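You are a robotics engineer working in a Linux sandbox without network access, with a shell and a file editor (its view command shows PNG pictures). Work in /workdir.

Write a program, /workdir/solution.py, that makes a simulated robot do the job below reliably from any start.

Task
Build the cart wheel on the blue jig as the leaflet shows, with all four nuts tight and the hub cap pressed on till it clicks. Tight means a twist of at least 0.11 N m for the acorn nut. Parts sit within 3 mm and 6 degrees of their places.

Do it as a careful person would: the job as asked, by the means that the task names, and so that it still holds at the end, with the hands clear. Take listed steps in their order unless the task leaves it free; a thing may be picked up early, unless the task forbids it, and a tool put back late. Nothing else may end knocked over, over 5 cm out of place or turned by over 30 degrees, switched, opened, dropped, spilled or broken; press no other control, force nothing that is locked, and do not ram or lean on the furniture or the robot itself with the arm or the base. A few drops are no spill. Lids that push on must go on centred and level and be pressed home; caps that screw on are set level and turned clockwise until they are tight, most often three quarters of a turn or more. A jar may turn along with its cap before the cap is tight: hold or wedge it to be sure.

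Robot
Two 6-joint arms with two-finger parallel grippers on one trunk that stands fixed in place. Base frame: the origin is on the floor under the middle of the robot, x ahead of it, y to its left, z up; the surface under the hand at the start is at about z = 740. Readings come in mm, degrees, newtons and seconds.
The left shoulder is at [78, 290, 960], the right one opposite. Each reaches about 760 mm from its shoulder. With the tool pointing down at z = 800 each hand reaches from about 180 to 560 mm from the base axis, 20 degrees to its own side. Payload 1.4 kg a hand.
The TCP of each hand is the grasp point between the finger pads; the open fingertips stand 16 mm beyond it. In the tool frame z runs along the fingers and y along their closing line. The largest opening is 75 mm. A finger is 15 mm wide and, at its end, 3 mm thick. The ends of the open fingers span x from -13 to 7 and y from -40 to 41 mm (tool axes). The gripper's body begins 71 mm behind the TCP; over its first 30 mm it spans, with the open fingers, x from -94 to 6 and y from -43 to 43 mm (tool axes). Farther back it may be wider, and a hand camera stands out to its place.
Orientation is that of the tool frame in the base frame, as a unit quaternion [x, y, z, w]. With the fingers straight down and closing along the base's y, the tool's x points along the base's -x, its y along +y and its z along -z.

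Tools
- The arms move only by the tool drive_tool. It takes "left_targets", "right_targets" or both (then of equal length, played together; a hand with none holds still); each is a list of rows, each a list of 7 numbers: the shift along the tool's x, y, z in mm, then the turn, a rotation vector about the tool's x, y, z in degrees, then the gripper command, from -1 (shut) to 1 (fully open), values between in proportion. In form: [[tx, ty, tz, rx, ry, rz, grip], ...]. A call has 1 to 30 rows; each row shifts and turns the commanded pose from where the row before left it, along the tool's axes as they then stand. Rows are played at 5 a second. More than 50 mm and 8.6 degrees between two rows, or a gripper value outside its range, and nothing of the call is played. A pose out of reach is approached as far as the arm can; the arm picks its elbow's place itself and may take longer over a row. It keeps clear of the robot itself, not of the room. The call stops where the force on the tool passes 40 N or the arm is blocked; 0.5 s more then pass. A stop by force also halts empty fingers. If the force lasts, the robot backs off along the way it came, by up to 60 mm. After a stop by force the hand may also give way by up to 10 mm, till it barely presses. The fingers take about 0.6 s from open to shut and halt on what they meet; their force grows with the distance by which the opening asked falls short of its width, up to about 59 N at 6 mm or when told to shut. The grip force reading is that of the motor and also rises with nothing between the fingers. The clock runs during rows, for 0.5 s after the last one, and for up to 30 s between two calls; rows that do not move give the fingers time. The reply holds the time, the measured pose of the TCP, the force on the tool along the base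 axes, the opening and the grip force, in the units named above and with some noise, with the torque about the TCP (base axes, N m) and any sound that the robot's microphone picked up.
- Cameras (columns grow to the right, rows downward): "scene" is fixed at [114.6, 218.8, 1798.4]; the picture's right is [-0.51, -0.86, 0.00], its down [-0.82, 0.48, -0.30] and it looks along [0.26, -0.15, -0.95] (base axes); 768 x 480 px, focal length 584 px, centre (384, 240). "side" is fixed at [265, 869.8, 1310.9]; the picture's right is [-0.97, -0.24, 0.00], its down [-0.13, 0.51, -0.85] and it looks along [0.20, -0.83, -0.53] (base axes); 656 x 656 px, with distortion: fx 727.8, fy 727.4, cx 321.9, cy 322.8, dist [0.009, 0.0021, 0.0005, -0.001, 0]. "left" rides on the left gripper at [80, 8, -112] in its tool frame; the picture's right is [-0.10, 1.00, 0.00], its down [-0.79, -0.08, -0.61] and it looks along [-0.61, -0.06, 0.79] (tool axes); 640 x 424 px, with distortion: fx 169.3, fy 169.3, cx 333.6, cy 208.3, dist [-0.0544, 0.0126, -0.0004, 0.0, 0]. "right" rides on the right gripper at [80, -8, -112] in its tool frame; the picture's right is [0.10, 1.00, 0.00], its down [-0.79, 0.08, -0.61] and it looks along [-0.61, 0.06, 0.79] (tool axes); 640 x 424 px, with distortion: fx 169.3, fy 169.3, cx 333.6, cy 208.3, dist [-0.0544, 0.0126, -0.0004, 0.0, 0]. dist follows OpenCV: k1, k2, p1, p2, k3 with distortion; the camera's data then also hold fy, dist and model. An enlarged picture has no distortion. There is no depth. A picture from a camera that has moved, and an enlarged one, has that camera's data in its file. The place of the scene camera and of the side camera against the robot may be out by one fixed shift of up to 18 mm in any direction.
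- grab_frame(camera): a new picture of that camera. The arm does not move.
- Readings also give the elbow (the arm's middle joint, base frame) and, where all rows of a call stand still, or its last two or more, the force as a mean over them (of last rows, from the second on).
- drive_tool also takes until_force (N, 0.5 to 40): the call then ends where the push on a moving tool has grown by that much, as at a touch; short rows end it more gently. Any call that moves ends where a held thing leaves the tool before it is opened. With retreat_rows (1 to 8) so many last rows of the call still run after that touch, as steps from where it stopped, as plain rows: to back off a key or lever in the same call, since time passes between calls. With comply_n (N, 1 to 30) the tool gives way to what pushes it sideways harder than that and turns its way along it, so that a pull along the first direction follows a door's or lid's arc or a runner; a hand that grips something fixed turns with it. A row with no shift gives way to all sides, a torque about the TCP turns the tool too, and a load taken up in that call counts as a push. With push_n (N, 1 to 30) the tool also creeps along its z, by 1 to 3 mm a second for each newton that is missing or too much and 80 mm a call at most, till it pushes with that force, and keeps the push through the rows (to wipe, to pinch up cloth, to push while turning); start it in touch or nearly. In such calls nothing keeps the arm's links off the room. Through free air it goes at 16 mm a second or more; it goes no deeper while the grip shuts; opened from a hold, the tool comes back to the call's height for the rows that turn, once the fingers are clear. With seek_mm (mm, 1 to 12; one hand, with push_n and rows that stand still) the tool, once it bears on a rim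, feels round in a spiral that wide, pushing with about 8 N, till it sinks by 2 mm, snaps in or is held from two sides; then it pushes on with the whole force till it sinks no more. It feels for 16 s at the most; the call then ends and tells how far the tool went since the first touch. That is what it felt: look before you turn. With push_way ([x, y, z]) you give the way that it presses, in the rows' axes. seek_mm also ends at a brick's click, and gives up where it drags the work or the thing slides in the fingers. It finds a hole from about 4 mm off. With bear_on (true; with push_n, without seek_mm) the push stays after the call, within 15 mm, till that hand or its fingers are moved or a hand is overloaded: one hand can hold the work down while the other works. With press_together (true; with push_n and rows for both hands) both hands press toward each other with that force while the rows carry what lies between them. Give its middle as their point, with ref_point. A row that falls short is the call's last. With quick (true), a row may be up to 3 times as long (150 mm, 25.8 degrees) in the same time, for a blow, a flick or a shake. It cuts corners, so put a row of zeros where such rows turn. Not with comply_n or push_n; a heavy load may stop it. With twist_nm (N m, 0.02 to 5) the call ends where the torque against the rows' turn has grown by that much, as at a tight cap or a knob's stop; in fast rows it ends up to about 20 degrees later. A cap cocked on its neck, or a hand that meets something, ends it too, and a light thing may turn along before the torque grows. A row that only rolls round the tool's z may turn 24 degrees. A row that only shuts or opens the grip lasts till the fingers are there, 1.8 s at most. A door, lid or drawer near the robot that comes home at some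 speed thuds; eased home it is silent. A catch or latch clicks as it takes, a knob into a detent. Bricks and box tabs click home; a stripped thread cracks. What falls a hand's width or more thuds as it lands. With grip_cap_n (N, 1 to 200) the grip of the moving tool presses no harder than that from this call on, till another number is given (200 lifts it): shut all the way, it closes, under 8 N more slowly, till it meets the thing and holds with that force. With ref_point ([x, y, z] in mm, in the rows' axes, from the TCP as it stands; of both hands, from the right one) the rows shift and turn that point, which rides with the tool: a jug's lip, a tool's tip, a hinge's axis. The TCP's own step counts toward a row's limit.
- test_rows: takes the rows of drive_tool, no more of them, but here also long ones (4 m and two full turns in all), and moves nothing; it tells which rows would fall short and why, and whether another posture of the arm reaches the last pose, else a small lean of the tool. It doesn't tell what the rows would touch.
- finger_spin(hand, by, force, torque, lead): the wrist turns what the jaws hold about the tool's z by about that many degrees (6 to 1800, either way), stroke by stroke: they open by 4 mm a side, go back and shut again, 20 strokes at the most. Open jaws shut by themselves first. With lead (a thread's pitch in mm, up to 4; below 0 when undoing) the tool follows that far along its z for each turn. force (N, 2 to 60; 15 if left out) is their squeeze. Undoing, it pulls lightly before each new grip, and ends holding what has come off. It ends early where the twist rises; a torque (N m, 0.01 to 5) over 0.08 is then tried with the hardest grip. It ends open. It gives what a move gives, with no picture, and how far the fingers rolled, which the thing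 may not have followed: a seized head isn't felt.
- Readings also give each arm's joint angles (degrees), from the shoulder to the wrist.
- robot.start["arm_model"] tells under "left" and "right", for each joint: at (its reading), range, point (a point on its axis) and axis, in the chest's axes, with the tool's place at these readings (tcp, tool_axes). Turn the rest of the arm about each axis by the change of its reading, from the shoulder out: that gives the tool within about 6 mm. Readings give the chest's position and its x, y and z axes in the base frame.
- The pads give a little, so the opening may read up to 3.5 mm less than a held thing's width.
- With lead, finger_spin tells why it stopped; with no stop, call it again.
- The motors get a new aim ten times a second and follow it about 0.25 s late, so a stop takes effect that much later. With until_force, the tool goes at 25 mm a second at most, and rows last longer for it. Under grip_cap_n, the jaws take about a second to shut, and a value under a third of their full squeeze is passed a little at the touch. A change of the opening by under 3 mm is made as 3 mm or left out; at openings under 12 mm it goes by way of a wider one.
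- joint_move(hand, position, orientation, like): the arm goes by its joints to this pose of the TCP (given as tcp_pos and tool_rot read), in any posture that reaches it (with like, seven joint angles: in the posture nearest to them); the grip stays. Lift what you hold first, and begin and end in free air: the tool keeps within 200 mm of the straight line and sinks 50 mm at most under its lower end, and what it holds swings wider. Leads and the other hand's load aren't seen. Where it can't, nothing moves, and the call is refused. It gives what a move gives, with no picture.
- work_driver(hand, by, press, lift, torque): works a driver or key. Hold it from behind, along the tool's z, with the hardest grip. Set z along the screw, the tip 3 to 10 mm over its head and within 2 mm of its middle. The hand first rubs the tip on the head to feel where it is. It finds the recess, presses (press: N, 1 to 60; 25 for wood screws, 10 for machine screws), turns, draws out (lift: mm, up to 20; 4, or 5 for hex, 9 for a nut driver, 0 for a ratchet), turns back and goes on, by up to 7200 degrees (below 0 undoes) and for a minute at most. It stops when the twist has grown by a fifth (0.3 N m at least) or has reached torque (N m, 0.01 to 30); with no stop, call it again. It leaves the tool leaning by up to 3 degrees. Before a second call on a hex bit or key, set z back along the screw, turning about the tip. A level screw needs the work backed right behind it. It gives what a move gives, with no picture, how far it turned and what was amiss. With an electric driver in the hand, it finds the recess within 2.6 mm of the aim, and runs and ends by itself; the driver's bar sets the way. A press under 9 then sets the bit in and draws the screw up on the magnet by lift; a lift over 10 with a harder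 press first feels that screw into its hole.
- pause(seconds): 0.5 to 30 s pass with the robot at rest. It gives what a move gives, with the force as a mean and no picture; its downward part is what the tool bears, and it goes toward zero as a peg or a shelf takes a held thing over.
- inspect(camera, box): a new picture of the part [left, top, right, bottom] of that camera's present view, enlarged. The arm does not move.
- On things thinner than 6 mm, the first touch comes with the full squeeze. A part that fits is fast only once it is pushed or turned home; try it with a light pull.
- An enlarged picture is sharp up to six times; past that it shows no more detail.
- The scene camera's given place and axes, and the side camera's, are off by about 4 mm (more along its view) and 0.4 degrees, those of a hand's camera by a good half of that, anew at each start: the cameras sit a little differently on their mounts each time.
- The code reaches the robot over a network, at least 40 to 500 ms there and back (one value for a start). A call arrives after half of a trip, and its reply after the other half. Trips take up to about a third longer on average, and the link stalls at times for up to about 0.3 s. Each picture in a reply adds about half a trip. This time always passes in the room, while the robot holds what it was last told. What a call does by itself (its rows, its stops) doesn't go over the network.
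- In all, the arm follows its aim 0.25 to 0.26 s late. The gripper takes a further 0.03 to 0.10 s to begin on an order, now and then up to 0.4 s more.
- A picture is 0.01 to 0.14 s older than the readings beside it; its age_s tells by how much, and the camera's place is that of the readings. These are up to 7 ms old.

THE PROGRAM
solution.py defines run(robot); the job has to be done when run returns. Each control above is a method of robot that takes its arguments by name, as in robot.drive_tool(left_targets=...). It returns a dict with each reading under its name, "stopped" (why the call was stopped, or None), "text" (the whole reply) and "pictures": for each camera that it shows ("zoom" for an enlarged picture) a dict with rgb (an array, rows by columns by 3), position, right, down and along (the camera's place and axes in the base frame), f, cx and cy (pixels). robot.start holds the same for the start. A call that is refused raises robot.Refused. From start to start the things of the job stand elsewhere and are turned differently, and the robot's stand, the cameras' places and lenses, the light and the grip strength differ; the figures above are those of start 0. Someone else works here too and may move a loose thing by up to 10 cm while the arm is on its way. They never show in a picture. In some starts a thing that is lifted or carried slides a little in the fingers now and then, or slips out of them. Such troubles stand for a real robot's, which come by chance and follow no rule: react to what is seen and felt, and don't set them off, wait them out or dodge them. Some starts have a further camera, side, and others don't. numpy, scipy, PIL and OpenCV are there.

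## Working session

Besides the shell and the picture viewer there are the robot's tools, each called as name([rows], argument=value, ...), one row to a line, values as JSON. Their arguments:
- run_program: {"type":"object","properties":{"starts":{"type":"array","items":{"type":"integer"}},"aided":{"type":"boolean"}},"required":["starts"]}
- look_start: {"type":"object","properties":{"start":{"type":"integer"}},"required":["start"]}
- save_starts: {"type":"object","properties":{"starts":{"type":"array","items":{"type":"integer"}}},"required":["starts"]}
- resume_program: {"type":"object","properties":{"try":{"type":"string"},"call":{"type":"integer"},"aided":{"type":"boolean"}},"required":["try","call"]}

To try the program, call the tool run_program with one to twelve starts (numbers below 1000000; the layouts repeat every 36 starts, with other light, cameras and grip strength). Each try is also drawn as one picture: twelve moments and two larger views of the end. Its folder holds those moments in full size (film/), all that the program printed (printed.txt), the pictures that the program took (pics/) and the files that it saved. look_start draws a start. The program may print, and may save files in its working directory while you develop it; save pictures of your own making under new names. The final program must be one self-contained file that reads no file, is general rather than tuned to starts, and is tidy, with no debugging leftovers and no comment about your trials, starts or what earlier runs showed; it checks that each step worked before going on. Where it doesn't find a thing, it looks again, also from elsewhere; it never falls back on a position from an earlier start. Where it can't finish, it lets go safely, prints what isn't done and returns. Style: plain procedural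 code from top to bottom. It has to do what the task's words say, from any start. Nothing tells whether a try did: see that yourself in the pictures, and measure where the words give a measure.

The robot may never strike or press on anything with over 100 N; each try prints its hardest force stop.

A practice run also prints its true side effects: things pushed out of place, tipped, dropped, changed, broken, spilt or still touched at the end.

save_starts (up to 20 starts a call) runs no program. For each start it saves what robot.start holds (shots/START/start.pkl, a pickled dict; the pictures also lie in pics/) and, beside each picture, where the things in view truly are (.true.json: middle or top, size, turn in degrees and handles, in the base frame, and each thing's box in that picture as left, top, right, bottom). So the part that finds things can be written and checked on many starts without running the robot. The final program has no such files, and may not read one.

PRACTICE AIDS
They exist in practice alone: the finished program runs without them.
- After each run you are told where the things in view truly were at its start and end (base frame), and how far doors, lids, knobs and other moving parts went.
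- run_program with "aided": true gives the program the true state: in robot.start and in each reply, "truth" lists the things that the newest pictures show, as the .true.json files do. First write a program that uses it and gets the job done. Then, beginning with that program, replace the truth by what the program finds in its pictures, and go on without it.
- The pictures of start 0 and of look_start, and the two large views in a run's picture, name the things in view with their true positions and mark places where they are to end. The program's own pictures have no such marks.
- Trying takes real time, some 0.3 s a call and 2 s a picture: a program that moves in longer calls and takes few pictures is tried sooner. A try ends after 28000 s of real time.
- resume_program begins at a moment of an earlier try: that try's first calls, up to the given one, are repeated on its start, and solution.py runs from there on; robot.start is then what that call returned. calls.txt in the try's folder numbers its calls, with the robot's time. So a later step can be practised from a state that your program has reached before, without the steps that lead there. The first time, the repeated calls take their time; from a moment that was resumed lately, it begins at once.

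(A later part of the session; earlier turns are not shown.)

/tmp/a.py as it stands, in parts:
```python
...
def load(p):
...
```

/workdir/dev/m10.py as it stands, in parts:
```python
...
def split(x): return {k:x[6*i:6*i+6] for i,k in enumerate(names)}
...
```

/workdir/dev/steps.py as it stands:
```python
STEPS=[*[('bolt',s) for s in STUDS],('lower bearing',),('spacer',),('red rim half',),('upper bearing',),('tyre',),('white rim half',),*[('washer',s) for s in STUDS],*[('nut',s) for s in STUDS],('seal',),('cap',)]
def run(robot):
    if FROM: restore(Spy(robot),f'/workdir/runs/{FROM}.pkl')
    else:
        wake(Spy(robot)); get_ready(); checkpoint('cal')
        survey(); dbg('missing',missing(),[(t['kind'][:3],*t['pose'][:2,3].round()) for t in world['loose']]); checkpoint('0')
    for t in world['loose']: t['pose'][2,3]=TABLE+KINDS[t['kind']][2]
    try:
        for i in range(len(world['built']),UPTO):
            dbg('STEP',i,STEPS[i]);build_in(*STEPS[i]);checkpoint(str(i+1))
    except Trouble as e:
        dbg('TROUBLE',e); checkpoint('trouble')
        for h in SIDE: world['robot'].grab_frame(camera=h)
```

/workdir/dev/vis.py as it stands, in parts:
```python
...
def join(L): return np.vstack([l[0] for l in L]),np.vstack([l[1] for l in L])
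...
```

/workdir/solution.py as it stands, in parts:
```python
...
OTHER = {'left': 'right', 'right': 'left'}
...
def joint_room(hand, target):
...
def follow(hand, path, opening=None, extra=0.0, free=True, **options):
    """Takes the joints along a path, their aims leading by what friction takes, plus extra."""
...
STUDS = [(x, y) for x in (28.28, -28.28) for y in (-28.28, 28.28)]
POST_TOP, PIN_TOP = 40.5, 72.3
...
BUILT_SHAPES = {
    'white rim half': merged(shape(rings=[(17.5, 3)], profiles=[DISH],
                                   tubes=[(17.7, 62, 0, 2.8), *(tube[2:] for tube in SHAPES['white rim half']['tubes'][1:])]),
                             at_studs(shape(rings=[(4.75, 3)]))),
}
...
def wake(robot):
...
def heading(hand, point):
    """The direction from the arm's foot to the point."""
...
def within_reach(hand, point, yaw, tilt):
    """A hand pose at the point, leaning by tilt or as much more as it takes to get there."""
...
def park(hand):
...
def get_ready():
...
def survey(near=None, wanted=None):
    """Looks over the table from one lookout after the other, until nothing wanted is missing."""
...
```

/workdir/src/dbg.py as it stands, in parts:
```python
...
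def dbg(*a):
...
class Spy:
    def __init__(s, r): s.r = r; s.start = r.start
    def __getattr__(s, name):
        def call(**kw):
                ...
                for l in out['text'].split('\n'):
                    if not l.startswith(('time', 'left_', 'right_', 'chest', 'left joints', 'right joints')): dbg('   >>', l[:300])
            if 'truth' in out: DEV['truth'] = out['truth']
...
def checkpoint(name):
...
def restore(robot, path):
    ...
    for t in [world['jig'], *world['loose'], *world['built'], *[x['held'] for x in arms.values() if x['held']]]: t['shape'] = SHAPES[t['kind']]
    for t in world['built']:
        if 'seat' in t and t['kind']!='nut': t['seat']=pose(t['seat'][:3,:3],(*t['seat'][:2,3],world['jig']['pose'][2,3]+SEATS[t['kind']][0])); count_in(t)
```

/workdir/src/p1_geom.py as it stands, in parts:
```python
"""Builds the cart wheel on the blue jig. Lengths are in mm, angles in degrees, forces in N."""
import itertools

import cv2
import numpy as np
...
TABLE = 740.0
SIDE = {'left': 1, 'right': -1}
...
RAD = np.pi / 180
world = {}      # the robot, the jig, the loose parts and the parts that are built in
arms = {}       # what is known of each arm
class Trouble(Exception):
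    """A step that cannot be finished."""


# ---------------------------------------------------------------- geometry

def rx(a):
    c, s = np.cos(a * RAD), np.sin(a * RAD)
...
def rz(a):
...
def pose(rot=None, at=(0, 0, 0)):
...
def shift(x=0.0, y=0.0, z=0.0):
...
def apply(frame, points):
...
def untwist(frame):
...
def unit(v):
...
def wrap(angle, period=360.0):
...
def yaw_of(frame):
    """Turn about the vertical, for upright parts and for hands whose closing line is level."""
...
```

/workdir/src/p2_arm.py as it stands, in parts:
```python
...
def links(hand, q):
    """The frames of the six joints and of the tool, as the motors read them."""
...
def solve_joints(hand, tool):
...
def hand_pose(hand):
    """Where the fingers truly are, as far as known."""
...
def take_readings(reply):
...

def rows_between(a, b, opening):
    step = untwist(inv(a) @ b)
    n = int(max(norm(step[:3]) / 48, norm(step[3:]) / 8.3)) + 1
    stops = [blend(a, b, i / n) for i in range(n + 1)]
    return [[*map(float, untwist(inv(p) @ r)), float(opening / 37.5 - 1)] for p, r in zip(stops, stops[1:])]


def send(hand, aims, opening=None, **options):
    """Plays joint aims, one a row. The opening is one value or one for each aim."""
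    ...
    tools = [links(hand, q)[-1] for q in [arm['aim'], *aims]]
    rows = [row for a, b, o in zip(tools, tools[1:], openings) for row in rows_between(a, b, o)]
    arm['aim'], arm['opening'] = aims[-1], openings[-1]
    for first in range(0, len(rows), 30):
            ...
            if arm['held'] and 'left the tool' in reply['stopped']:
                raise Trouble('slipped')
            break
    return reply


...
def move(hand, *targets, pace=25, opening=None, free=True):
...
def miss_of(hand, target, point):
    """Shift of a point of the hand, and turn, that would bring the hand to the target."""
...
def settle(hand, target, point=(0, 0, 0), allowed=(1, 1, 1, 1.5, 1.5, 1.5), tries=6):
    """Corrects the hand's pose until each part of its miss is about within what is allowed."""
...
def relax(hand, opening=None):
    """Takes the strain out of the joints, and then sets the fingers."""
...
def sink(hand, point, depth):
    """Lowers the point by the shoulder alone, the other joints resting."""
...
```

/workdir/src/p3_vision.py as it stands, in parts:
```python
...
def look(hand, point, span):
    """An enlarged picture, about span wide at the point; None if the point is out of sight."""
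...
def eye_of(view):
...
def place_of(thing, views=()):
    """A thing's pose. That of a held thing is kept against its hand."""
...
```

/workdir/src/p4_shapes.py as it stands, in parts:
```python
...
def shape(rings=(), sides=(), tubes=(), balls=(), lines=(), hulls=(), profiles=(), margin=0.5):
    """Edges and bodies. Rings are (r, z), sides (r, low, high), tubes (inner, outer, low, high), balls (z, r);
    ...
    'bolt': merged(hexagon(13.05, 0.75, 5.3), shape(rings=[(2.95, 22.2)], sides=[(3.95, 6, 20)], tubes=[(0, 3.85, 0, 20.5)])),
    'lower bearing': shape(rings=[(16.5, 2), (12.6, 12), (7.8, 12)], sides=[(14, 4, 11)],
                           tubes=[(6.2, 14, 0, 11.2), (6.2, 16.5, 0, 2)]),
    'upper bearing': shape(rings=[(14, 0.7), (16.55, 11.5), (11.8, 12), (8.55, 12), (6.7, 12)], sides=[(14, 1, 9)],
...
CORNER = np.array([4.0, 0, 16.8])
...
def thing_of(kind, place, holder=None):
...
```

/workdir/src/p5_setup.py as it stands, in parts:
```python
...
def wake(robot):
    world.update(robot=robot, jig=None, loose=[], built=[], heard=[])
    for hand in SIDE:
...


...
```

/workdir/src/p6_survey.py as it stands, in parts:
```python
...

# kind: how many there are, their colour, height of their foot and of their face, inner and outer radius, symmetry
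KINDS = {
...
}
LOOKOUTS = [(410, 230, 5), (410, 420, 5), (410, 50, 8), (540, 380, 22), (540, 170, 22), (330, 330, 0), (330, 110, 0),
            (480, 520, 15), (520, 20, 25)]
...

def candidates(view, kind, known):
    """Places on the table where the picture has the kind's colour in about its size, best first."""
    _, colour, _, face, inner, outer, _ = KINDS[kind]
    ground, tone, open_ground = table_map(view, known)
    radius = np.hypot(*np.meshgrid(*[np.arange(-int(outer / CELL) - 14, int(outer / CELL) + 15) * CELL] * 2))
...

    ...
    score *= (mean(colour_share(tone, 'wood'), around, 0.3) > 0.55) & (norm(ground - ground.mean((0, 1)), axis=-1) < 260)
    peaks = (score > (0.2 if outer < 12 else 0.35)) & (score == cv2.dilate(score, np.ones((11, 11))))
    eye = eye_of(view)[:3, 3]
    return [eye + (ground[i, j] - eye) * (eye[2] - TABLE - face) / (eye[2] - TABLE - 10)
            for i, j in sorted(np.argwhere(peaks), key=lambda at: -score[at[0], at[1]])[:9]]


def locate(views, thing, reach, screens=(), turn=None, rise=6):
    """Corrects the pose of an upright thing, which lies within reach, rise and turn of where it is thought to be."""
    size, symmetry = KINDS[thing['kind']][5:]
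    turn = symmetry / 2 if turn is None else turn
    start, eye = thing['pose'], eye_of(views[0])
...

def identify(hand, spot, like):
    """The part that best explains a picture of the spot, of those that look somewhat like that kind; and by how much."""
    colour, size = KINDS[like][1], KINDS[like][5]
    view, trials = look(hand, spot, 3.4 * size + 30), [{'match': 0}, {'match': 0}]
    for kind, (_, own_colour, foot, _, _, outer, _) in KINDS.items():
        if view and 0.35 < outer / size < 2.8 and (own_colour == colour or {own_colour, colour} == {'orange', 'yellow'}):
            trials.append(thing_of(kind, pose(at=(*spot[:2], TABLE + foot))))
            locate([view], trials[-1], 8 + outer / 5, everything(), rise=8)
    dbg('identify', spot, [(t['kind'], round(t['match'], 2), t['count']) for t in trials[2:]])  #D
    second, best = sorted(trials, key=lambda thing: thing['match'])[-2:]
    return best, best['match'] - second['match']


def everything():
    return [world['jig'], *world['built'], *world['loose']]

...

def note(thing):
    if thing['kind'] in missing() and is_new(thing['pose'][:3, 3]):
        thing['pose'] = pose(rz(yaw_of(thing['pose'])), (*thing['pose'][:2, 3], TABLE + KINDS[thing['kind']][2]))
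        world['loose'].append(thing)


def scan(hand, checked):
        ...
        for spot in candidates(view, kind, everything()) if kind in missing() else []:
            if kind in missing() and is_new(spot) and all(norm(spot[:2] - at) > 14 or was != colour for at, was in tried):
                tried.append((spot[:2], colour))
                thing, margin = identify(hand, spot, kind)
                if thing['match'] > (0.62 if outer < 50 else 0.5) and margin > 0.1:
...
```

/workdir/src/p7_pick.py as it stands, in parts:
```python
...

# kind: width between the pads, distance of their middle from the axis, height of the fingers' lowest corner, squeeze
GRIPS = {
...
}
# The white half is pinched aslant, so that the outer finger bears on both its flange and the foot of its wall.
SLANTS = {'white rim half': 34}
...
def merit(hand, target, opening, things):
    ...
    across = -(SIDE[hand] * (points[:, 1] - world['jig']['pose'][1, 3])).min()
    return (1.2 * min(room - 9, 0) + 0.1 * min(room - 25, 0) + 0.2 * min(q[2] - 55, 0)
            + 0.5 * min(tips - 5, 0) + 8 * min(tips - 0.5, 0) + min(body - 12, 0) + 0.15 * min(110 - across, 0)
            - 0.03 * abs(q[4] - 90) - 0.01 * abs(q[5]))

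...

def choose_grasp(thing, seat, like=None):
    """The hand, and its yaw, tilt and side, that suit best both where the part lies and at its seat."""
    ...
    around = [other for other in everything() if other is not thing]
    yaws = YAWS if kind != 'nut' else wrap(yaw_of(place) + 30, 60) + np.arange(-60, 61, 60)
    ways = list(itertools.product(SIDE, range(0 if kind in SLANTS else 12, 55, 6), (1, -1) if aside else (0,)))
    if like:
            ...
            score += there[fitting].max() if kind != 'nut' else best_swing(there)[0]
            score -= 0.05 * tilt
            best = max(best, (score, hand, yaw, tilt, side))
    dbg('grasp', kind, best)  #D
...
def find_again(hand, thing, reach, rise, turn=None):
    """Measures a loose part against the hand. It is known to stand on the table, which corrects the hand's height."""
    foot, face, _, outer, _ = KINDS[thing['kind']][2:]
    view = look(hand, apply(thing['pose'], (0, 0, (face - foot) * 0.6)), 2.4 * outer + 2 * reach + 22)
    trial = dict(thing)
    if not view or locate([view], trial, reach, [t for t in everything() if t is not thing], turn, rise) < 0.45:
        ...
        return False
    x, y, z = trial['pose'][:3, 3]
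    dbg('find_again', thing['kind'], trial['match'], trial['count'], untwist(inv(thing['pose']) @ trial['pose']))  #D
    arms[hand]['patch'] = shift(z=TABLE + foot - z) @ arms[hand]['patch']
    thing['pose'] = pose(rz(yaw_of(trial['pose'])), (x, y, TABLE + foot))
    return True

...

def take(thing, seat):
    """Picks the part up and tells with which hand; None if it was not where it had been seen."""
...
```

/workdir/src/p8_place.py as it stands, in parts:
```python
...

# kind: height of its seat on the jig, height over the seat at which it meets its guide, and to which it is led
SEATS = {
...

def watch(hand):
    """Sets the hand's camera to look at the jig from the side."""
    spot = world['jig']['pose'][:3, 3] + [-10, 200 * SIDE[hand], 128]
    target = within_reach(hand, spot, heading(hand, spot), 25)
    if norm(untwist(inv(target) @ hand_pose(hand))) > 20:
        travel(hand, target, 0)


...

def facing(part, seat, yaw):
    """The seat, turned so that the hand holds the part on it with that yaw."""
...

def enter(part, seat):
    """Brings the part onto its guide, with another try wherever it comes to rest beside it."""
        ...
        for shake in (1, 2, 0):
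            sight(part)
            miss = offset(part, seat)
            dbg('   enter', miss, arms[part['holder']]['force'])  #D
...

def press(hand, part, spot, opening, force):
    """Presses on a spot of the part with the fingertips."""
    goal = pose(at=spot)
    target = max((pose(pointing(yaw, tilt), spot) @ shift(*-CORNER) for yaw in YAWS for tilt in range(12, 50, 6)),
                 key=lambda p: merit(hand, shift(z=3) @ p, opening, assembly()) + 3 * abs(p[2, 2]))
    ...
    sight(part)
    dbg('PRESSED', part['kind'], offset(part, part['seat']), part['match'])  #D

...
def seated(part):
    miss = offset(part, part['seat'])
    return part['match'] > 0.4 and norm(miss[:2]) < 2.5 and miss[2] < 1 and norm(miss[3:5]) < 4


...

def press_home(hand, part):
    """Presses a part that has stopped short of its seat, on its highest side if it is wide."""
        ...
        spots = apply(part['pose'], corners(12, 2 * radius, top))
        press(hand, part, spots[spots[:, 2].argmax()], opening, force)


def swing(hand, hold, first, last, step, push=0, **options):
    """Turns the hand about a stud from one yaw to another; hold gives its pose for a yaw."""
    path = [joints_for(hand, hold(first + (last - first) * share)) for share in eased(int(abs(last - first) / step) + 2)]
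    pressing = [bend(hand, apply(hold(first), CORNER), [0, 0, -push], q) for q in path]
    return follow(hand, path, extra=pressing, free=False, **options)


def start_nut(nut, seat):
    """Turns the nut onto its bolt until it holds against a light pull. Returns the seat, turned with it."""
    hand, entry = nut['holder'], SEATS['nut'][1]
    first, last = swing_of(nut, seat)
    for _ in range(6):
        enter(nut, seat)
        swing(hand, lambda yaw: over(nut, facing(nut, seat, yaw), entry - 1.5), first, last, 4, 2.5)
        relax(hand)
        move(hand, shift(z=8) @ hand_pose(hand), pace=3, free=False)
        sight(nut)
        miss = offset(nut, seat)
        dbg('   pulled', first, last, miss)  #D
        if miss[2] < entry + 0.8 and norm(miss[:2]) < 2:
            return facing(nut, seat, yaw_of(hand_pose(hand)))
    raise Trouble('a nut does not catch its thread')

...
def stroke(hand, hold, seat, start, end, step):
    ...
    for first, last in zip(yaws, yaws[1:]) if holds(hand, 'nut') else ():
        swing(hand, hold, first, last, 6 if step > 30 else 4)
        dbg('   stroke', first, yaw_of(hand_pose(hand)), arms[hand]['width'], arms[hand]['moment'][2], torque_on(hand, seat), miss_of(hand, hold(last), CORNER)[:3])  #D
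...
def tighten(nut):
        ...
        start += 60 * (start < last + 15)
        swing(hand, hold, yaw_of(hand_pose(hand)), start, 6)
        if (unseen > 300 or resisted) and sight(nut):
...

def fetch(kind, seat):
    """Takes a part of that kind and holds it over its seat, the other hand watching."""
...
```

```bash
cd /workdir && ls shots | tr '\n' ' '; ls shots/0 shots/0/* | head -20; cat /tmp/a.py | head -20; ls runs/039_start10; python - <<'E'
import json,glob
f=sorted(glob.glob('/workdir/shots/0/**/*scene*.true.json',recursive=True))[0]
d=json.load(open(f));print(type(d)); 
x=d if isinstance(d,list) else d.get('things',d)
for t in x[:30]: print(str(t)[:170])
E
```

```text
0 1 10 11 12 13 14 15 16 17 18 19 2 3 4 5 6 7 8 9 shots/0/start.pkl

shots/0:
pics
start.pkl

shots/0/pics:
000_left.json
000_left.png
000_right.json
000_right.png
000_scene.json
000_scene.png
000_side.json
000_side.png
exec(open('dev/off.py').read())
def load(p):
    w,a,c=pickle.load(open(f'runs/{p}.pkl','rb'));world.update(w);arms.update(a)
    for t in [world['jig'],*world['loose'],*world['built']]: t['shape']=SHAPES[t['kind']]
if __name__=='__main__':
  load('039_start12/state_4')
  t=[t for t in world['loose'] if t['kind']=='lower bearing'][0]
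  print(t['pose'][:3,3])
  for yaw,tilt in((30,24),(30,12),(20,12),(20,36),(0,24)):
    g=grasp_at('lower bearing',t['pose'],yaw,tilt,0);print(yaw,tilt,joints_for('left',g),merit('left',g,42,[x for x in everything() if x is not t]))
calls.txt
film
film.png
log.txt
pics
printed.txt
solution.py
state_0.pkl
state_1.pkl
state_2.pkl
state_3.pkl
state_4.pkl
state_5.pkl
state_cal.pkl
state_trouble.pkl
views.pklTraceback (most recent call last):
  File "<stdin>", line 2, in <module>
IndexError: list index out of range
```

```bash
cd /workdir && ls pics | head; ls -d */ ; find . -name '*.true.json' | head -5; find . -name '*.true.json' | wc -l; cat > /tmp/c.py <<'E'
import sys;sys.argv=['x'];exec(open('/tmp/a.py').read().split("if __name__")[0])
for s in (0,1,2,3,4,5,6,7,9,10,11,12):
    load(f'039_start{s}/state_0')
    W=[t for t in world['loose'] if t['kind']=='washer']
    P=np.array([t['pose'][:2,3] for t in W])
    if len(P)<2: print(s,'few');continue
    d=np.linalg.svd(P-P.mean(0))[2][0];rail=wrap(np.arctan2(d[1],d[0])/RAD-90,180)
    out=[]
    for t in W:
        t['pose'][2,3]=757;around=[x for x in everything() if x is not t];row=[]
        for lim in (4,12,40):
            row.append(max((round(merit(h,grasp_at('washer',t['pose'],rail+dy,tilt,0,0,14),33,around)),h[0],dy,tilt) for h in SIDE for dy in range(-lim,lim+1,4) for tilt in range(18,55,6)))
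        out.append((t['pose'][:2,3].round(),row))
    print(s,round(rail),*min(out,key=lambda o:o[1][0]))
E
python /tmp/c.py
```

```text
__pycache__/
dev/
pics/
runs/
shots/
src/
start0/
v/
./shots/3/pics/000_side.true.json
./shots/3/pics/000_scene.true.json
./shots/3/pics/000_right.true.json
./shots/3/pics/000_left.true.json
./shots/5/pics/000_side.true.json
60
0 -2 [615. 292.] [(0, 'l', 4, 36), (0, 'l', 12, 54), (0, 'l', 24, 30)]
1 6 [632. 133.] [(-1, 'l', 4, 54), (0, 'l', -8, 36), (0, 'l', -8, 36)]
2 17 [649.  74.] [(-19, 'l', -4, 42), (-5, 'l', -12, 42), (0, 'l', -24, 48)]
3 -7 [649. 263.] [(0, 'l', 4, 36), (0, 'l', 12, 36), (0, 'l', 20, 42)]
4 20 [590. 218.] [(-1, 'l', 4, 36), (0, 'l', -8, 24), (0, 'l', -8, 24)]
5 3 [632. 129.] [(0, 'l', -4, 36), (0, 'l', -4, 36), (0, 'l', -4, 36)]
6 0 [636. 100.] [(0, 'l', -4, 42), (0, 'l', -4, 42), (0, 'l', -4, 42)]
7 6 [623. 254.] [(0, 'l', 4, 36), (0, 'l', 12, 30), (0, 'l', 12, 30)]
9 18 [628.  90.] [(-6, 'l', -4, 36), (-2, 'l', -12, 36), (0, 'r', 24, 54)]
10 15 [648. 223.] [(-1, 'l', 4, 42), (0, 'l', -8, 36), (0, 'l', -8, 36)]
11 -5 [612.  80.] [(0, 'l', 0, 36), (0, 'l', 0, 36), (0, 'l', 0, 36)]
12 4 [576. 251.] [(0, 'l', 4, 36), (0, 'l', 12, 30), (0, 'l', 20, 18)]
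```

```bash
cd /workdir && cp -r src /tmp/src_039 && python - <<'E'
import re
def sub(f,a,b,n=1):
    s=open(f).read(); assert s.count(a)>=1,(f,a); assert n==0 or s.count(a)==n,(f,a,s.count(a)); open(f,'w').write(s.replace(a,b))
f='src/p1_geom.py'
sub(f,'''    """A step that cannot be finished."""
''','''    """A step that cannot be finished."""


class Slip(Trouble):
    """A held part has left the fingers."""
''')
f='src/p2_arm.py'
sub(f,'''def rows_between(a, b, opening):
    step = untwist(inv(a) @ b)
    n = int(max(norm(step[:3]) / 48, norm(step[3:]) / 8.3)) + 1
''','''def rows_between(a, b, opening, quick):
    step = untwist(inv(a) @ b)
    n = int(max(norm(step[:3]) / 48, norm(step[3:]) / 8.3) / (3 if quick else 1)) + 1
''')
sub(f,'''def send(hand, aims,''','''def regain(hand):
    """After rows that fell short, brings the arm to a known aim close to where it is."""
    arm, robot = arms[hand], world['robot']
    for lift in (0, 15, 40, 80):
        tool = shift(lift / 2, lift / 2 * SIDE[hand], lift) @ links(hand, arm['q'])[-1]
        q = solve_joints(hand, tool)
        try:
            take_readings(robot.joint_move(hand=hand, position=tool[:3, 3].tolist(), like=np.insert(q, 2, 0).tolist(),
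                                           orientation=Rotation.from_matrix(tool[:3, :3]).as_quat().tolist()))
        except robot.Refused:
            continue
        arm['aim'], arm['side'] = q, np.zeros(6)
        return
    raise Trouble(f'the {hand} arm is stuck')


def send(hand, aims,''')
sub(f,'''    rows = [row for a, b, o in zip(tools, tools[1:], openings) for row in rows_between(a, b, o)]
''','''    rows = [row for a, b, o in zip(tools, tools[1:], openings) for row in rows_between(a, b, o, options.get('quick'))]
''')
sub(f,'''                raise Trouble('slipped')
            break
''','''                raise Slip(f"the {arm['held']['kind']} has slipped out of the fingers")
            break
        if 'out of reach' in reply['text']:
            regain(hand)
            break
''')
f='src/p4_shapes.py'
sub(f,'''shape(rings=[(16.5, 2), (12.6, 12), (7.8, 12)], sides=[(14, 4, 11)],
                           tubes=[(6.2, 14, 0, 11.2), (6.2, 16.5, 0, 2)]),''','''shape(rings=[(16.47, 0.3), (11.77, 12), (8.47, 12), (7.04, 12)], sides=[(13.85, 4, 11)],
                           tubes=[(6.2, 14, 0, 11.2), (6.2, 16.3, 0.6, 2)]),''')
f='src/p5_setup.py'
sub(f,"loose=[], built=[], heard=[])","loose=[], built=[], heard=[], rail=None)")
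f='src/p6_survey.py'
s=open(f).read()
a=s.index('# kind: how many');b=s.index('LOOKOUTS')
s=s[:a]+'''# how many there are, their colour, the heights they may stand on, the height of their face, radii, turn of symmetry
Kind = namedtuple('Kind', 'count colour feet face inner outer symmetry')
KINDS = {
    'tyre': Kind(1, 'dark', (0,), 40, 68, 100, 0),
    'red rim half': Kind(1, 'red', (0,), 30, 0, 66, 90),
    'white rim half': Kind(1, 'white', (0,), 10, 20, 68, 90),
    'cap': Kind(1, 'dark', (0,), 20, 0, 20, 0),
    'seal': Kind(1, 'orange', (0,), 7, 7, 16, 0),
    'lower bearing': Kind(1, 'metal', (0,), 10, 6, 16, 0),
    'upper bearing': Kind(1, 'metal', (0,), 10, 6, 16, 0),
    'spacer': Kind(1, 'yellow', (0,), 16, 0, 10, 0),
    'washer': Kind(4, 'yellow', (17, 0), 2, 0, 9, 0),
    'nut': Kind(4, 'metal', (0,), 12, 0, 7, 60),
    'bolt': Kind(4, 'metal', (0,), 10, 0, 7, 60),
}
'''+s[b:]
open(f,'w').write(s)
sub('src/p1_geom.py','import itertools\n','import itertools\nfrom collections import namedtuple\n')
sub(f,"    _, colour, _, face, inner, outer, _ = KINDS[kind]\n","    _, colour, feet, face, inner, outer, _ = KINDS[kind]\n")
sub(f,"""    peaks = (score""","""    score *= (ground[..., 0] > 270) & (abs(ground[..., 1]) < 630)
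    peaks = (score""")
sub(f,"""    eye = eye_of(view)[:3, 3]
    return [eye + (ground[i, j] - eye) * (eye[2] - TABLE - face) / (eye[2] - TABLE - 10)
            for i, j""","""    return [on_ray(view, ground[i, j], feet[0] + face)
            for i, j""")
sub(f,"""def candidates(""",'''def on_ray(view, point, height):
    """Where the ray from the view's eye to the point is at that height over the table."""
    eye = eye_of(view)[:3, 3]
    return eye + (point - eye) * (eye[2] - TABLE - height) / (eye[2] - point[2])


def candidates(''')
s=open(f).read()
a=s.index('def identify');b=s.index('def everything')
s=s[:a]+'''def identify(hand, spot, like):
    """The part that best explains a picture of the spot, of those that look somewhat like that kind; and by how much."""
    like = KINDS[like]
    view, trials = look(hand, spot, 3.4 * like.outer + 30), [{'kind': None, 'match': 0}]
    for kind, own in KINDS.items():
        similar = own.colour == like.colour or {own.colour, like.colour} == {'orange', 'yellow'}
        for foot in own.feet if view and similar and 0.35 < own.outer / like.outer < 2.8 else ():
            trials.append(thing_of(kind, shift(*on_ray(view, spot, foot + own.face)[:2], TABLE + foot)))
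            locate([view], trials[-1], 8 + own.outer / 5, everything(), rise=8)
    dbg('identify', spot, [(t['kind'], round(t['match'], 2), t['count']) for t in trials[1:]])  #D
    best = max(trials, key=lambda thing: thing['match'])
    return best, best['match'] - max((thing['match'] for thing in trials if thing['kind'] != best['kind']), default=0)


'''+s[b:]
open(f,'w').write(s)
sub(f,'''def note(thing):
    if thing['kind'] in missing() and is_new(thing['pose'][:3, 3]):
        thing['pose'] = pose(rz(yaw_of(thing['pose'])), (*thing['pose'][:2, 3], TABLE + KINDS[thing['kind']][2]))
        world['loose'].append(thing)
''','''def stood(thing):
    """The pose of a thing that has been measured, set upright on what it stands on."""
    x, y, z = thing['pose'][:3, 3]
    foot = min(KINDS[thing['kind']].feet, key=lambda height: abs(TABLE + height - z))
    return pose(rz(yaw_of(thing['pose'])), (x, y, TABLE + foot))


def note(thing):
    if thing['kind'] in missing() and is_new(thing['pose'][:3, 3]):
        thing['pose'] = stood(thing)
        world['loose'].append(thing)


def forget(thing):
    for things in ('loose', 'built'):
        world[things] = [other for other in world[things] if other is not thing]
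''')
sub(f,"""            if kind in missing() and is_new(spot) and all(norm(spot[:2] - at) > 14 or was != colour for at, was in tried):
                tried.append((spot[:2], colour))
""","""            untried = all(norm(spot[:2] - at) > 14 or was != (colour, outer) for at, was in tried)
            if kind in missing() and is_new(spot) and untried:
                tried.append((spot[:2], (colour, outer)))
""")
sub(f,"    size, symmetry = KINDS[thing['kind']][5:]\n","    size, symmetry = KINDS[thing['kind']].outer, KINDS[thing['kind']].symmetry\n")
import glob
for g in glob.glob('src/p[678]*.py'):
    s=open(g).read()
    for i,n in ((0,'count'),(5,'outer'),(6,'symmetry')):
        s=re.sub(r"(KINDS\[(?:kind|\w+\['kind'\])\])\[%d\]"%i,r'\1.'+n,s)
    s=re.sub(r"(GRIPS\[(?:kind|\w+\['kind'\])\])\[0\]",r'\1.width',s)
    s=re.sub(r"(GRIPS\[(?:kind|\w+\['kind'\])\])\[1\]",r'\1.aside',s)
    for i,n in ((0,'height'),(1,'entry'),(2,'release')):
        s=re.sub(r"(SEATS\[(?:kind|'nut'|\w+\['kind'\])\])\[%d\]"%i,r'\1.'+n,s)
    open(g,'w').write(s)

f='src/p7_pick.py'
s=open(f).read()
a=s.index('# kind: width');b=s.index('# The white half')
s=s[:a]+'''# width between the pads, distance of their middle from the axis, height of the fingers' lowest corner, squeeze
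Grip = namedtuple('Grip', 'width aside height squeeze')
GRIPS = {
    'bolt': Grip(8, 0, 8.5, 200),
    'lower bearing': Grip(28, 0, 5.2, 200),
    'spacer': Grip(18.6, 0, 14, 200),
    'red rim half': Grip(33, 0, 37, 200),
    'upper bearing': Grip(33, 0, 6, 200),
    'tyre': Grip(41.5, 83, 20, 200),
    'white rim half': Grip(9.8, 58.6, 4.7, 200),
    'washer': Grip(19, 0, 1.1, 200),
    'nut': Grip(14.1, 0, 5, 200),
    'seal': Grip(32, 0, 2.8, 20),
    'cap': Grip(40.6, 0, 13, 30),
}
'''+s[b:]
open(f,'w').write(s)
sub(f,"""    return (1.2 * min(room - 9, 0)""","""    camera = (target @ arms[hand]['mount'])[:3, 3]
    trunk = max(camera[0] - 195, camera[2] - 920, abs(camera[1]) - 380)
    return (1.2 * min(room - 9, 0)""")
sub(f,"""            - 0.03 * abs(q[4] - 90)""","""            + 2 * min(trunk, 0) - 0.03 * abs(q[4] - 90)""")
sub(f,'''def choose_grasp(thing, seat, like=None):''','''def grasp_yaws(thing):
    """The yaws at which a part can be gripped: a nut by its flats, a washer along the narrow rail that it lies on."""
    kind, at = thing['kind'], thing['pose'][:2, 3]
    if kind == 'nut':
        return wrap(yaw_of(thing['pose']) + 30, 60) + np.arange(-60, 61, 60)
    if kind == 'washer' and thing['pose'][2, 3] > TABLE + 8:
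        row = [other['pose'][:2, 3] - at for other in world['loose'] if other['kind'] == kind and other['pose'][2, 3] > TABLE + 8]
        along = max(row, key=norm)
        if norm(along) > 30 and (world['rail'] is None or len(row) > 2):
            world['rail'] = wrap(np.arctan2(-along[0], along[1]) / RAD, 180)
        if world['rail'] is not None:
            return world['rail'] + np.arange(-12, 13, 4)
    return YAWS


def choose_grasp(thing, like=None):''')
sub(f,"""    seat = shift(z=SEATS[kind].release) @ seat
    width, aside = GRIPS[kind][:2]
    symmetry = KINDS[kind].symmetry
""","""    seat = shift(z=SEATS[kind].release) @ thing['seat']
    width, aside, symmetry = GRIPS[kind].width, GRIPS[kind].aside, KINDS[kind].symmetry
""")
sub(f,"""    yaws = YAWS if kind != 'nut' else wrap(yaw_of(place) + 30, 60) + np.arange(-60, 61, 60)
""","""    yaws = grasp_yaws(thing)
    middle = yaws.mean()
""")
sub(f,"""            score -= 0.05 * tilt
""","""            score -= 0.05 * tilt + 0.25 * abs(yaw - middle) * (kind == 'washer' and len(yaws) < len(YAWS))
""")
sub(f,"""    foot, face, _, outer, _ = KINDS[thing['kind']][2:]
    view = look(hand, apply(thing['pose'], (0, 0, (face - foot) * 0.6)), 2.4 * outer + 2 * reach + 22)
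""","""    kind = KINDS[thing['kind']]
    view = look(hand, apply(thing['pose'], (0, 0, kind.face * 0.6)), 2.4 * kind.outer + 2 * reach + 22)
""")
sub(f,"""    x, y, z = trial['pose'][:3, 3]
""","")
sub(f,"""    arms[hand]['patch'] = shift(z=TABLE + foot - z) @ arms[hand]['patch']
    thing['pose'] = pose(rz(yaw_of(trial['pose'])), (x, y, TABLE + foot))
""","""    thing['pose'] = pose(rz(yaw_of(trial['pose'])), (*trial['pose'][:2, 3], thing['pose'][2, 3]))
    arms[hand]['patch'] = shift(z=thing['pose'][2, 3] - trial['pose'][2, 3]) @ arms[hand]['patch']
""")
s=open(f).read()
a=s.index('def take(')
s=s[:a]+'''def hold(hand, part, grip):
    forget(part)
    part.update(hand=hand, holder=hand, pose=grip)
    arms[hand]['held'] = part


def take(part):
    """Picks a loose part up; False if it is not where it was seen, or the fingers have missed it."""
    kind = part['kind']
    width, aside, height, _ = GRIPS[kind]
    hand, *way = choose_grasp(part)
    arm, top, spare = arms[hand], max(tube[5] for tube in part['shape']['tubes']), 8 if kind == 'washer' else 16
    travel(hand, grasp_at(kind, part['pose'], *way, top - height + 35), min(width + 30, 75))
    if not find_again(hand, part, 14, 16, 8 if KINDS[kind].outer > 50 else None):
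        return False
    _, *way = choose_grasp(part, (hand, *way))
    for above, reach, allowed in ((top - height + 8, 5, 2.5), (4, 2.5, 1.2)):
        target = grasp_at(kind, part['pose'], *way, above, spare)
        move(hand, target, pace=10, opening=width + spare)
        settle(hand, target, CORNER, (allowed, allowed, 2, 2, 2, 2), 3)
        if not find_again(hand, part, reach, reach, 5):
            return False
    if kind == 'washer':
        land_astride(hand, part, way)
    else:
        settle(hand, grasp_at(kind, part['pose'], *way, 0, spare), CORNER, (1.2, 1.2, 0.7, 1.5, 1.5, 1.5))
    target, before = grasp_at(kind, part['pose'], *way), hand_pose(hand)
    dbg('at grasp', miss_of(hand, target, CORNER))  #D
    close_on(hand, kind, target)
    dbg('closed', arm['width'], miss_of(hand, target, CORNER), arm['force'])  #D
    if not holds(hand, kind) or norm(miss_of(hand, before, CORNER)[:3]) > 8:
        relax(hand, width + spare)
        move(hand, grasp_at(kind, part['pose'], *way, top - height + 20), pace=8)
        return False
    grip = inv(target if aside else before) @ part['pose']
    grip[1, 3] = (inv(target) @ part['pose'])[1, 3]
    part['home'] = inv(arm['patch']) @ part['pose']
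    hold(hand, part, grip)
    move(hand, shift(z=25) @ hand_pose(hand), pace=8)
    view = look(hand, place_of(part)[:3, 3], 2.4 * KINDS[kind].outer + 30)
    found = view and measure_held([view], part)
    dbg('in hand', arm['width'], part['match'], part['count'], untwist(inv(grip) @ part['pose']), arm['force'])  #D
    return True


def open_hand(part):
    """Opens the fingers and draws the hand up, along the fingers where they stand aslant."""
    hand, place = part['holder'], place_of(part)
    away = unit((hand_pose(hand)[:3, 3] - place[:3, 3]) * [1, 1, 0]) * np.tan(SLANTS.get(part['kind'], 0) * RAD)
    part['grip'] = part['pose']
    relax(hand, min(GRIPS[part['kind']].width + 12, 75))
    part.update(holder=None, pose=place)
    arms[hand]['held'] = None
    move(hand, shift(*35 * away[:2], 35) @ hand_pose(hand), pace=8)


def put_back(part):
    """Sets a held part down where it was taken."""
    hand, home = part['holder'], part['home']
    place = min((home @ pose(rz(yaw)) for yaw in range(0, 360, 10)), key=lambda turned: -merit(hand, over(part, turned, 1), 0, []))
    travel(hand, over(part, place, 20))
    move(hand, over(part, place, 3), pace=5)
    sink(hand, place[:3, 3], offset(part, place)[2] + 1.5)
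    open_hand(part)
'''
s=s.replace("    found = view and measure_held([view], part)\n","    if view:\n        measure_held([view], part)\n")
open(f,'w').write(s)
E
grep -n "KINDS\[.*\]\[\|GRIPS\[.*\]\[\|SEATS\[.*\]\[" src/*.py dev/steps.py
```

```text
src/dbg.py:43:        if 'seat' in t and t['kind']!='nut': t['seat']=pose(t['seat'][:3,:3],(*t['seat'][:2,3],world['jig']['pose'][2,3]+SEATS[t['kind']][0])); count_in(t)
dev/steps.py:7:    for t in world['loose']: t['pose'][2,3]=TABLE+KINDS[t['kind']][2]
```

```bash
cd /workdir && python - <<'E'
import re
def sub(f,a,b,n=1):
    s=open(f).read(); assert s.count(a)>=1,(f,a); assert n==0 or s.count(a)==n,(f,a,s.count(a)); open(f,'w').write(s.replace(a,b))
f='src/p7_pick.py'
sub(f,"""    place = min((home @ pose(rz(yaw)) for yaw in range(0, 360, 10)), key=lambda turned: -merit(hand, over(part, turned, 1), 0, []))
    travel(hand, over(part, place, 20))
    move(hand, over(part, place, 3), pace=5)
    sink(hand, place[:3, 3], offset(part, place)[2] + 1.5)
""","""    travel(hand, over(part, home, 20))
    move(hand, over(part, home, 3), pace=5)
    sink(hand, home[:3, 3], offset(part, home)[2] + 1.5)
""")
f='src/p8_place.py'
s=open(f).read()
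a=s.index('# kind: height of its seat');b=s.index('PITCH =')
s=s[:a]+'''# height of the seat on the jig; heights over it at which the part meets its guide, and at which the fingers let it go
Seat = namedtuple('Seat', 'height entry release')
SEATS = {
    'bolt': Seat(35.9, 4.6, 0),
    'lower bearing': Seat(12.8, 59.5, 0),
    'spacer': Seat(24.8, 47.5, 0),
    'red rim half': Seat(10.7, 17, 0),
    'upper bearing': Seat(54, 18.3, 7),
    'tyre': Seat(14, 28.5, 13),
    'white rim half': Seat(44.3, 21.7, 11),
    'washer': Seat(47.3, 10.5, 1),
    'nut': Seat(50.3, 7.8, 7),
    'seal': Seat(66, 6.3, 0),
    'cap': Seat(48.1, 25.9, 11.9),
}
WATCHES = [(-10, 200, 128), (-80, 200, 112), (30, 205, 155)]
'''+s[b:]
open(f,'w').write(s)
sub(f,'''def watch(hand):
    """Sets the hand's camera to look at the jig from the side."""
    spot = world['jig']['pose'][:3, 3] + [-10, 200 * SIDE[hand], 128]
    target = within_reach(hand, spot, heading(hand, spot), 25)
    if norm(untwist(inv(target) @ hand_pose(hand))) > 20:
        travel(hand, target, 0)
''','''def watch(hand, place=WATCHES[0], way=travel):
    """Sets the hand's camera to look at the jig from the side."""
    spot = world['jig']['pose'][:3, 3] + np.multiply(place, [1, SIDE[hand], 1])
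    target = within_reach(hand, spot, heading(hand, spot), 25)
    if norm(untwist(inv(target) @ hand_pose(hand))) > 20:
        way(hand, target, opening=0)
''')
sub(f,'''def facing(part, seat, yaw):''','''def sight_surely(part, reach, content):
    """Sights the part, and again from other places until content says that this will do."""
    found = sight(part, reach)
    for place in (*WATCHES[1:], WATCHES[0]):
        if found and content(part):
            break
        watch(OTHER[part['hand']], place, move)
        found = sight(part, 8)
    return found


def facing(part, seat, yaw):''')
s=open(f).read()
a=s.index('def enter(');b=s.index('def press(')
s=s[:a]+'''def on_guide(part):
    depth, slack = (-0.5, 1.3) if part['kind'] == 'nut' else (2.5, 3)
    miss = offset(part, part['seat'])
    return miss[2] < SEATS[part['kind']].entry - depth and norm(miss[:2]) < slack


def enter(part):
    """Brings the part onto its guide, with another try wherever it comes to rest beside it."""
    hand, seat, entry = part['holder'], part['seat'], SEATS[part['kind']].entry
    for _ in range(8):
        move(hand, over(part, seat, entry + 5), pace=6, free=offset(part, seat)[2] > entry + 3)
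        line_up(part, seat, entry)
        sink(hand, place_of(part)[:3, 3], offset(part, seat)[2] - entry + (3.25 if part['kind'] == 'nut' else 4.75))
        for shake in (1, 2, 0):
            found = sight(part)
            dbg('   enter', offset(part, seat), arms[hand]['force'])  #D
            if found and on_guide(part):
                return
            if shake == 0 or norm(offset(part, seat)[:2]) > 2.6:
                break
            wiggle(part, seat, entry - 5, 2, shake)
    raise Trouble(f"the {part['kind']} does not go into its place")


def lead_down(part):
    """Leads the part down its guide as far as the fingers have room, pressing harder while it sticks."""
    seat, height, push = part['seat'], SEATS[part['kind']].release, 1
    while push < 34:
        before = offset(part, seat)[2]
        if before < height + 0.8:
            sight(part)
            before = offset(part, seat)[2]
            if before < height + 0.8:
                return
        wiggle(part, seat, height - 2, push, 1, 1)
        dbg('   lead', push, offset(part, seat), arms[part['holder']]['force'])  #D
        if before - offset(part, seat)[2] < 4:
            push += 3
    sight(part)
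    dbg('   led', offset(part, seat), arms[part['holder']]['force'])  #D


def let_go(part, slipped):
    """Opens the fingers and looks where the part has come to rest; False if that is not over its seat."""
    guided = on_guide(part) and not slipped
    open_hand(part)
    if norm(offset(part, part['seat'])[:2]) > 20:
        return False
    world['built'].append(part)
    found = sight_surely(part, 3, lambda _: seated(part) or part['match'] > 0.7)
    dbg('RESTS', part['kind'], offset(part, part['seat']), part['match'])  #D
    return found or guided


def grip_again(part):
    """Grips a part that rests short of its seat, as it was held before."""
    hand, kind, seat = part['hand'], part['kind'], part['seat']
    target = shift(*offset(part, seat)[:3]) @ seat @ inv(part['grip'])
    move(hand, shift(z=max(miss_of(hand, target, CORNER)[2] * -1, 20)) @ target, target, pace=8, opening=GRIPS[kind].width + 12)
    sight(part)
    settle(hand, shift(*offset(part, seat)[:3]) @ seat @ inv(part['grip']), CORNER, (1.2, 1.2, 0.8, 2, 2, 2))
    close_on(hand, kind, hand_pose(hand))
    hold(hand, part, part['grip'])
    if not holds(hand, kind):
        raise Slip(f'the fingers have missed the {kind}')
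    sight(part)


'''+s[b:]
s=s.replace("max(miss_of(hand, target, CORNER)[2] * -1, 20)","max(-miss_of(hand, target, CORNER)[2], 20)")
open(f,'w').write(s)
sub(f,'''def press(hand, part, spot, opening, force):
    """Presses on a spot of the part with the fingertips."""
    goal = pose(at=spot)
''','''def press(part, spot, opening, force):
    """Presses on a spot of the part with the fingertips."""
    hand, goal = part['hand'], pose(at=spot)
''')
sub(f,'''    sight(part)
    dbg('PRESSED\'''','''    sight_surely(part, 3, lambda _: seated(part) or part['match'] > 0.7)
    dbg('PRESSED\'''')
sub(f,'''    return part['match'] > 0.4 and norm(miss[:2]) < 2.5 and miss[2] < 1 and norm(miss[3:5]) < 4
''','''    return norm(miss[:2]) < 2.5 and miss[2] < (1 if part['kind'] in PRESSES else 1.4) and norm(miss[3:5]) < 4
''')
sub(f,"def press_home(hand, part):","def press_home(part):")
sub(f,"        press(hand, part, spots","        press(part, spots")
sub(f,'''def start_nut(nut, seat):
    """Turns the nut onto its bolt until it holds against a light pull. Returns the seat, turned with it."""
    hand, entry = nut['holder'], SEATS['nut'].entry
    first, last = swing_of(nut, seat)
    for _ in range(6):
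        enter(nut, seat)
''','''def start_nut(nut):
    """Turns the nut onto its bolt until it holds against a light pull. Its seat turns with it."""
    hand, seat, entry = nut['holder'], nut['seat'], SEATS['nut'].entry
    first, last = swing_of(nut, seat)
    for _ in range(6):
        enter(nut)
''')
sub(f,'''        sight(nut)
        miss = offset(nut, seat)
        dbg('   pulled', first, last, miss)  #D
        if miss[2] < entry + 0.8 and norm(miss[:2]) < 2:
            return facing(nut, seat, yaw_of(hand_pose(hand)))
''','''        found, miss = sight(nut), offset(nut, seat)
        dbg('   pulled', first, last, miss)  #D
        if found and miss[2] < entry + 0.8 and norm(miss[:2]) < 2:
            nut.update(seat=facing(nut, seat, yaw_of(hand_pose(hand))), started=True)
            return
''')
sub(f,"""    return follow(hand, path, extra=pressing, free=False, **options)""","""    return follow(hand, path, extra=pressing, free=False, quick=step > 5)""")
sub(f,"def swing(hand, hold, first, last, step, push=0, **options):","def swing(hand, hold, first, last, step, push=0):")
sub(f,"swing(hand, hold, first, last, 6 if step > 30 else 4)","swing(hand, hold, first, last, 10 if step > 30 else 4)")
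sub(f,"swing(hand, hold, yaw_of(hand_pose(hand)), start, 6)","swing(hand, hold, yaw_of(hand_pose(hand)), start, 10)")
s=open(f).read()
s=s.replace("hold gives its pose","holding gives its pose")
a=s.index('def swing(');b=s.index('def fetch(')
s=s[:a]+re.sub(r'\bhold\b(?=[,(])','holding',s[a:b])+'''def carry(part):
    """Holds a part that has been taken over its seat, the other hand watching."""
    kind, hand = part['kind'], part['holder']
    watch(OTHER[hand])
    part['seat'] = turned_seat(part, part['seat'])
    travel(hand, over(part, part['seat'], max(SEATS[kind].entry + 18, PIN_TOP + 12 - SEATS[kind].height)))
    if not sight_surely(part, 8, lambda _: True):
        raise Trouble(f'the {kind} is not to be seen in the fingers')
    part['seat'] = turned_seat(part, part['seat']) if kind == 'nut' else part['seat']
    if joint_room(hand, over(part, part['seat'], SEATS[kind].entry)) < -3:
        raise Trouble(f'the {kind} lies askew in the fingers')


def bring(part):
    """Brings a part onto its guide and down it; False if it has ended somewhere else."""
    try:
        if 'grip' in part:
            grip_again(part)
        elif take(part):
            carry(part)
        else:
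            return False
        if part['kind'] == 'nut':
            start_nut(part)
        else:
            if not on_guide(part):
                enter(part)
            lead_down(part)
        return let_go(part, False)
    except Slip as slip:
        print(slip)
        dbg('SLIP', place_of(part)[:3, 3])  #D
        return let_go(part, True)
    except Trouble as trouble:
        if not part['holder']:
            raise
        print(trouble)
        dbg('PUT BACK', trouble)  #D
        put_back(part)
        return False


def next_part(kind, stud):
    """The nearest loose part of that kind, with its seat."""
    for _ in range(3):
        parts = [thing for thing in world['loose'] if thing['kind'] == kind]
        if parts:
            part = min(parts, key=lambda thing: thing['pose'][0, 3])
            part['seat'] = world['jig']['pose'] @ pose(rz(30 if kind == 'bolt' else 0), (*stud, SEATS[kind].height))
            return part
        survey(wanted=kind)
    raise Trouble(f'no {kind} was found')


def build_in(kind, stud):
    """Builds one part in, and does again what has not worked."""
    part, world['heard'] = None, []
    for _ in range(8):
        part = part or next_part(kind, stud)
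        if not bring(part):
            forget(part)
            survey(part['pose'][:3, 3], kind)
            part = None
            continue
        if kind in PRESSES:
            press_home(part)
        if part.get('started'):
            tighten(part)
        if seated(part):
            count_in(part)
            return
    raise Trouble(f'the {kind} does not get onto its seat')


# ---------------------------------------------------------------- the job

MIDST = [(0, 0)]
LEAFLET = [(kind, stud) for kind, studs in (
    ('bolt', STUDS), ('lower bearing', MIDST), ('spacer', MIDST), ('red rim half', MIDST), ('upper bearing', MIDST),
    ('tyre', MIDST), ('white rim half', MIDST), ('washer', STUDS), ('nut', STUDS), ('seal', MIDST), ('cap', MIDST),
) for stud in studs]


def clear_away():
    """Sets down what is still held, and takes both hands out of the way."""
    for hand, arm in arms.items():
        if arm['held']:
            put_back(arm['held'])
        elif arm['width'] < 45 and hand_pose(hand)[2, 3] < TABLE + 100:
            relax(hand, arm['width'] + 8)
    for hand in SIDE:
        park(hand)


def run(robot):
    steps = list(LEAFLET)
    wake(robot)
    try:
        get_ready()
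        survey()
        while steps:
            build_in(*steps[0])
            steps.pop(0)
    except (Trouble, robot.Refused) as trouble:
        print(f'Stopped: {trouble}.')
    try:
        clear_away()
    except (Trouble, robot.Refused) as trouble:
        print(f'The hands are not clear: {trouble}.')
    print('Not done: ' + ', '.join(kind for kind, _ in steps) if steps else 'The wheel is built.')
'''
open(f,'w').write(s)
f='src/dbg.py'
sub(f,"s.start = r.start","s.start = r.start; s.Refused = r.Refused")
s=open(f).read()
s=s[:s.index("    for t in world['built']:")]+"    world.setdefault('rail',None)\n    for t in world['built']:\n        if 'seat' in t: t['shape']=BUILT_SHAPES.get(t['kind'],t['shape'])\n"
s=s.replace("if not l.startswith(('time',","if not l.startswith(('stops so far', 'time',")
open(f,'w').write(s)
open('dev/steps.py','w').write('''def run(robot):
    if FROM: restore(Spy(robot),f'/workdir/runs/{FROM}.pkl')
    else:
        wake(Spy(robot)); get_ready(); checkpoint('cal')
        survey(); dbg('missing',missing(),[(t['kind'][:3],*t['pose'][:2,3].round()) for t in world['loose']]); checkpoint('0')
    try:
        for i in range(len(world['built']),UPTO):
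            dbg('STEP',i,LEAFLET[i]);build_in(*LEAFLET[i]);checkpoint(str(i+1))
    except Trouble as e:
        dbg('TROUBLE',e); print('TROUBLE',e); checkpoint('trouble')
        for h in SIDE: world['robot'].grab_frame(camera=h)
    clear_away()
''')
E
./st 20; python -m pyflakes solution.py 2>/dev/null | head; sed -n '/^def swing(/,/^def carry/p' src/p8_place.py
```

```text
def swing(hand, holding, first, last, step, push=0):
    """Turns the hand about a stud from one yaw to another; holding gives its pose for a yaw."""
    path = [joints_for(hand, holding(first + (last - first) * share)) for share in eased(int(abs(last - first) / step) + 2)]
    pressing = [bend(hand, apply(holding(first), CORNER), [0, 0, -push], q) for q in path]
    return follow(hand, path, extra=pressing, free=False, quick=step > 5)


def start_nut(nut):
    """Turns the nut onto its bolt until it holds against a light pull. Its seat turns with it."""
    hand, seat, entry = nut['holder'], nut['seat'], SEATS['nut'].entry
    first, last = swing_of(nut, seat)
    for _ in range(6):
        enter(nut)
        swing(hand, lambda yaw: over(nut, facing(nut, seat, yaw), entry - 1.5), first, last, 4, 2.5)
        relax(hand)
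        move(hand, shift(z=8) @ hand_pose(hand), pace=3, free=False)
        found, miss = sight(nut), offset(nut, seat)
        dbg('   pulled', first, last, miss)  #D
        if found and miss[2] < entry + 0.8 and norm(miss[:2]) < 2:
            nut.update(seat=facing(nut, seat, yaw_of(hand_pose(hand))), started=True)
            return
    raise Trouble('a nut does not catch its thread')


def torque_on(hand, seat):
    """The torque with which the hand turns something clockwise about the seat, its joints' friction included."""
    arm = arms[hand]
    return (arm['moment'] + np.cross(hand_pose(hand)[:3, 3] - seat[:3, 3], arm['force']) / 1000)[2]


def stroke(hand, holding, seat, start, end, step):
    """Grips the nut and turns it in steps. Tells whether it resisted: by its torque, or by prising the jaws apart."""
    set_fingers(hand, 0, 3)
    width = arms[hand]['width']
    yaws = np.linspace(start, end, int((start - end) / step + 0.7) + 1)
    for first, last in zip(yaws, yaws[1:]) if holds(hand, 'nut') else ():
        swing(hand, holding, first, last, 10 if step > 30 else 4)
        dbg('   stroke', first, yaw_of(hand_pose(hand)), arms[hand]['width'], arms[hand]['moment'][2], torque_on(hand, seat), miss_of(hand, holding(last), CORNER)[:3])  #D
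        if torque_on(hand, seat) > TIGHT or arms[hand]['width'] > width + 0.8:
            return True
    return False


def tighten(nut):
    """Turns the nut down stroke by stroke, until it is seated and has resisted in two strokes running."""
    seat, others = nut['seat'], [thing for thing in assembly() if thing is not nut]
    plans = []
    for hand, tilt in itertools.product(SIDE, range(18, 55, 6)):
        worth, *ends = best_swing(np.array([merit(hand, grasp_at('nut', seat, yaw, tilt, 0, 2), 23, others) for yaw in YAWS]))
        plans.append((worth - 0.05 * tilt, hand, tilt, *ends))
    _, hand, tilt, first, last = max(plans)
    dbg('plan', max(plans))  #D
    height, flat = offset(nut, seat)[2], yaw_of(nut['pose']) + 30

    def holding(yaw):
        return grasp_at('nut', seat, yaw, tilt, 0, max(height, 0) + 1)
    watch(OTHER[hand])
    travel(hand, shift(z=30) @ holding(last), 23)
    sight(nut, 6)
    move(hand, holding(last), pace=8)
    unseen, resisted = 360, False
    for _ in range(3000 // (first - last) + 4):
        start = first + 5 - (first + 5 - flat) % 60
        start += 60 * (start < last + 15)
        swing(hand, holding, yaw_of(hand_pose(hand)), start, 10)
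        if (unseen > 300 or resisted) and sight(nut):
            height, unseen = (height + offset(nut, seat)[2]) / 2, 0
            dbg('   nut', height, offset(nut, seat), nut['match'])  #D
        settle(hand, holding(start), CORNER, (2.5, 2.5, 2, 3, 3, 6), 2)
        step = 7 if resisted else 20 if height < 0.9 else 120
        was, resisted = resisted, stroke(hand, holding, seat, start, last, step)
        flat = yaw_of(hand_pose(hand))
        relax(hand, 23)
        unseen, height = unseen + start - flat, height - (start - flat) * PITCH / 360
        nut['pose'] = seat @ pose(rz(flat - 30 - yaw_of(seat)), (0, 0, max(height, 0)))
        if was and resisted and height < 1:
            move(hand, shift(z=35) @ hand_pose(hand), pace=8)
            return
    raise Trouble('a nut does not get tight')


def carry(part):
```

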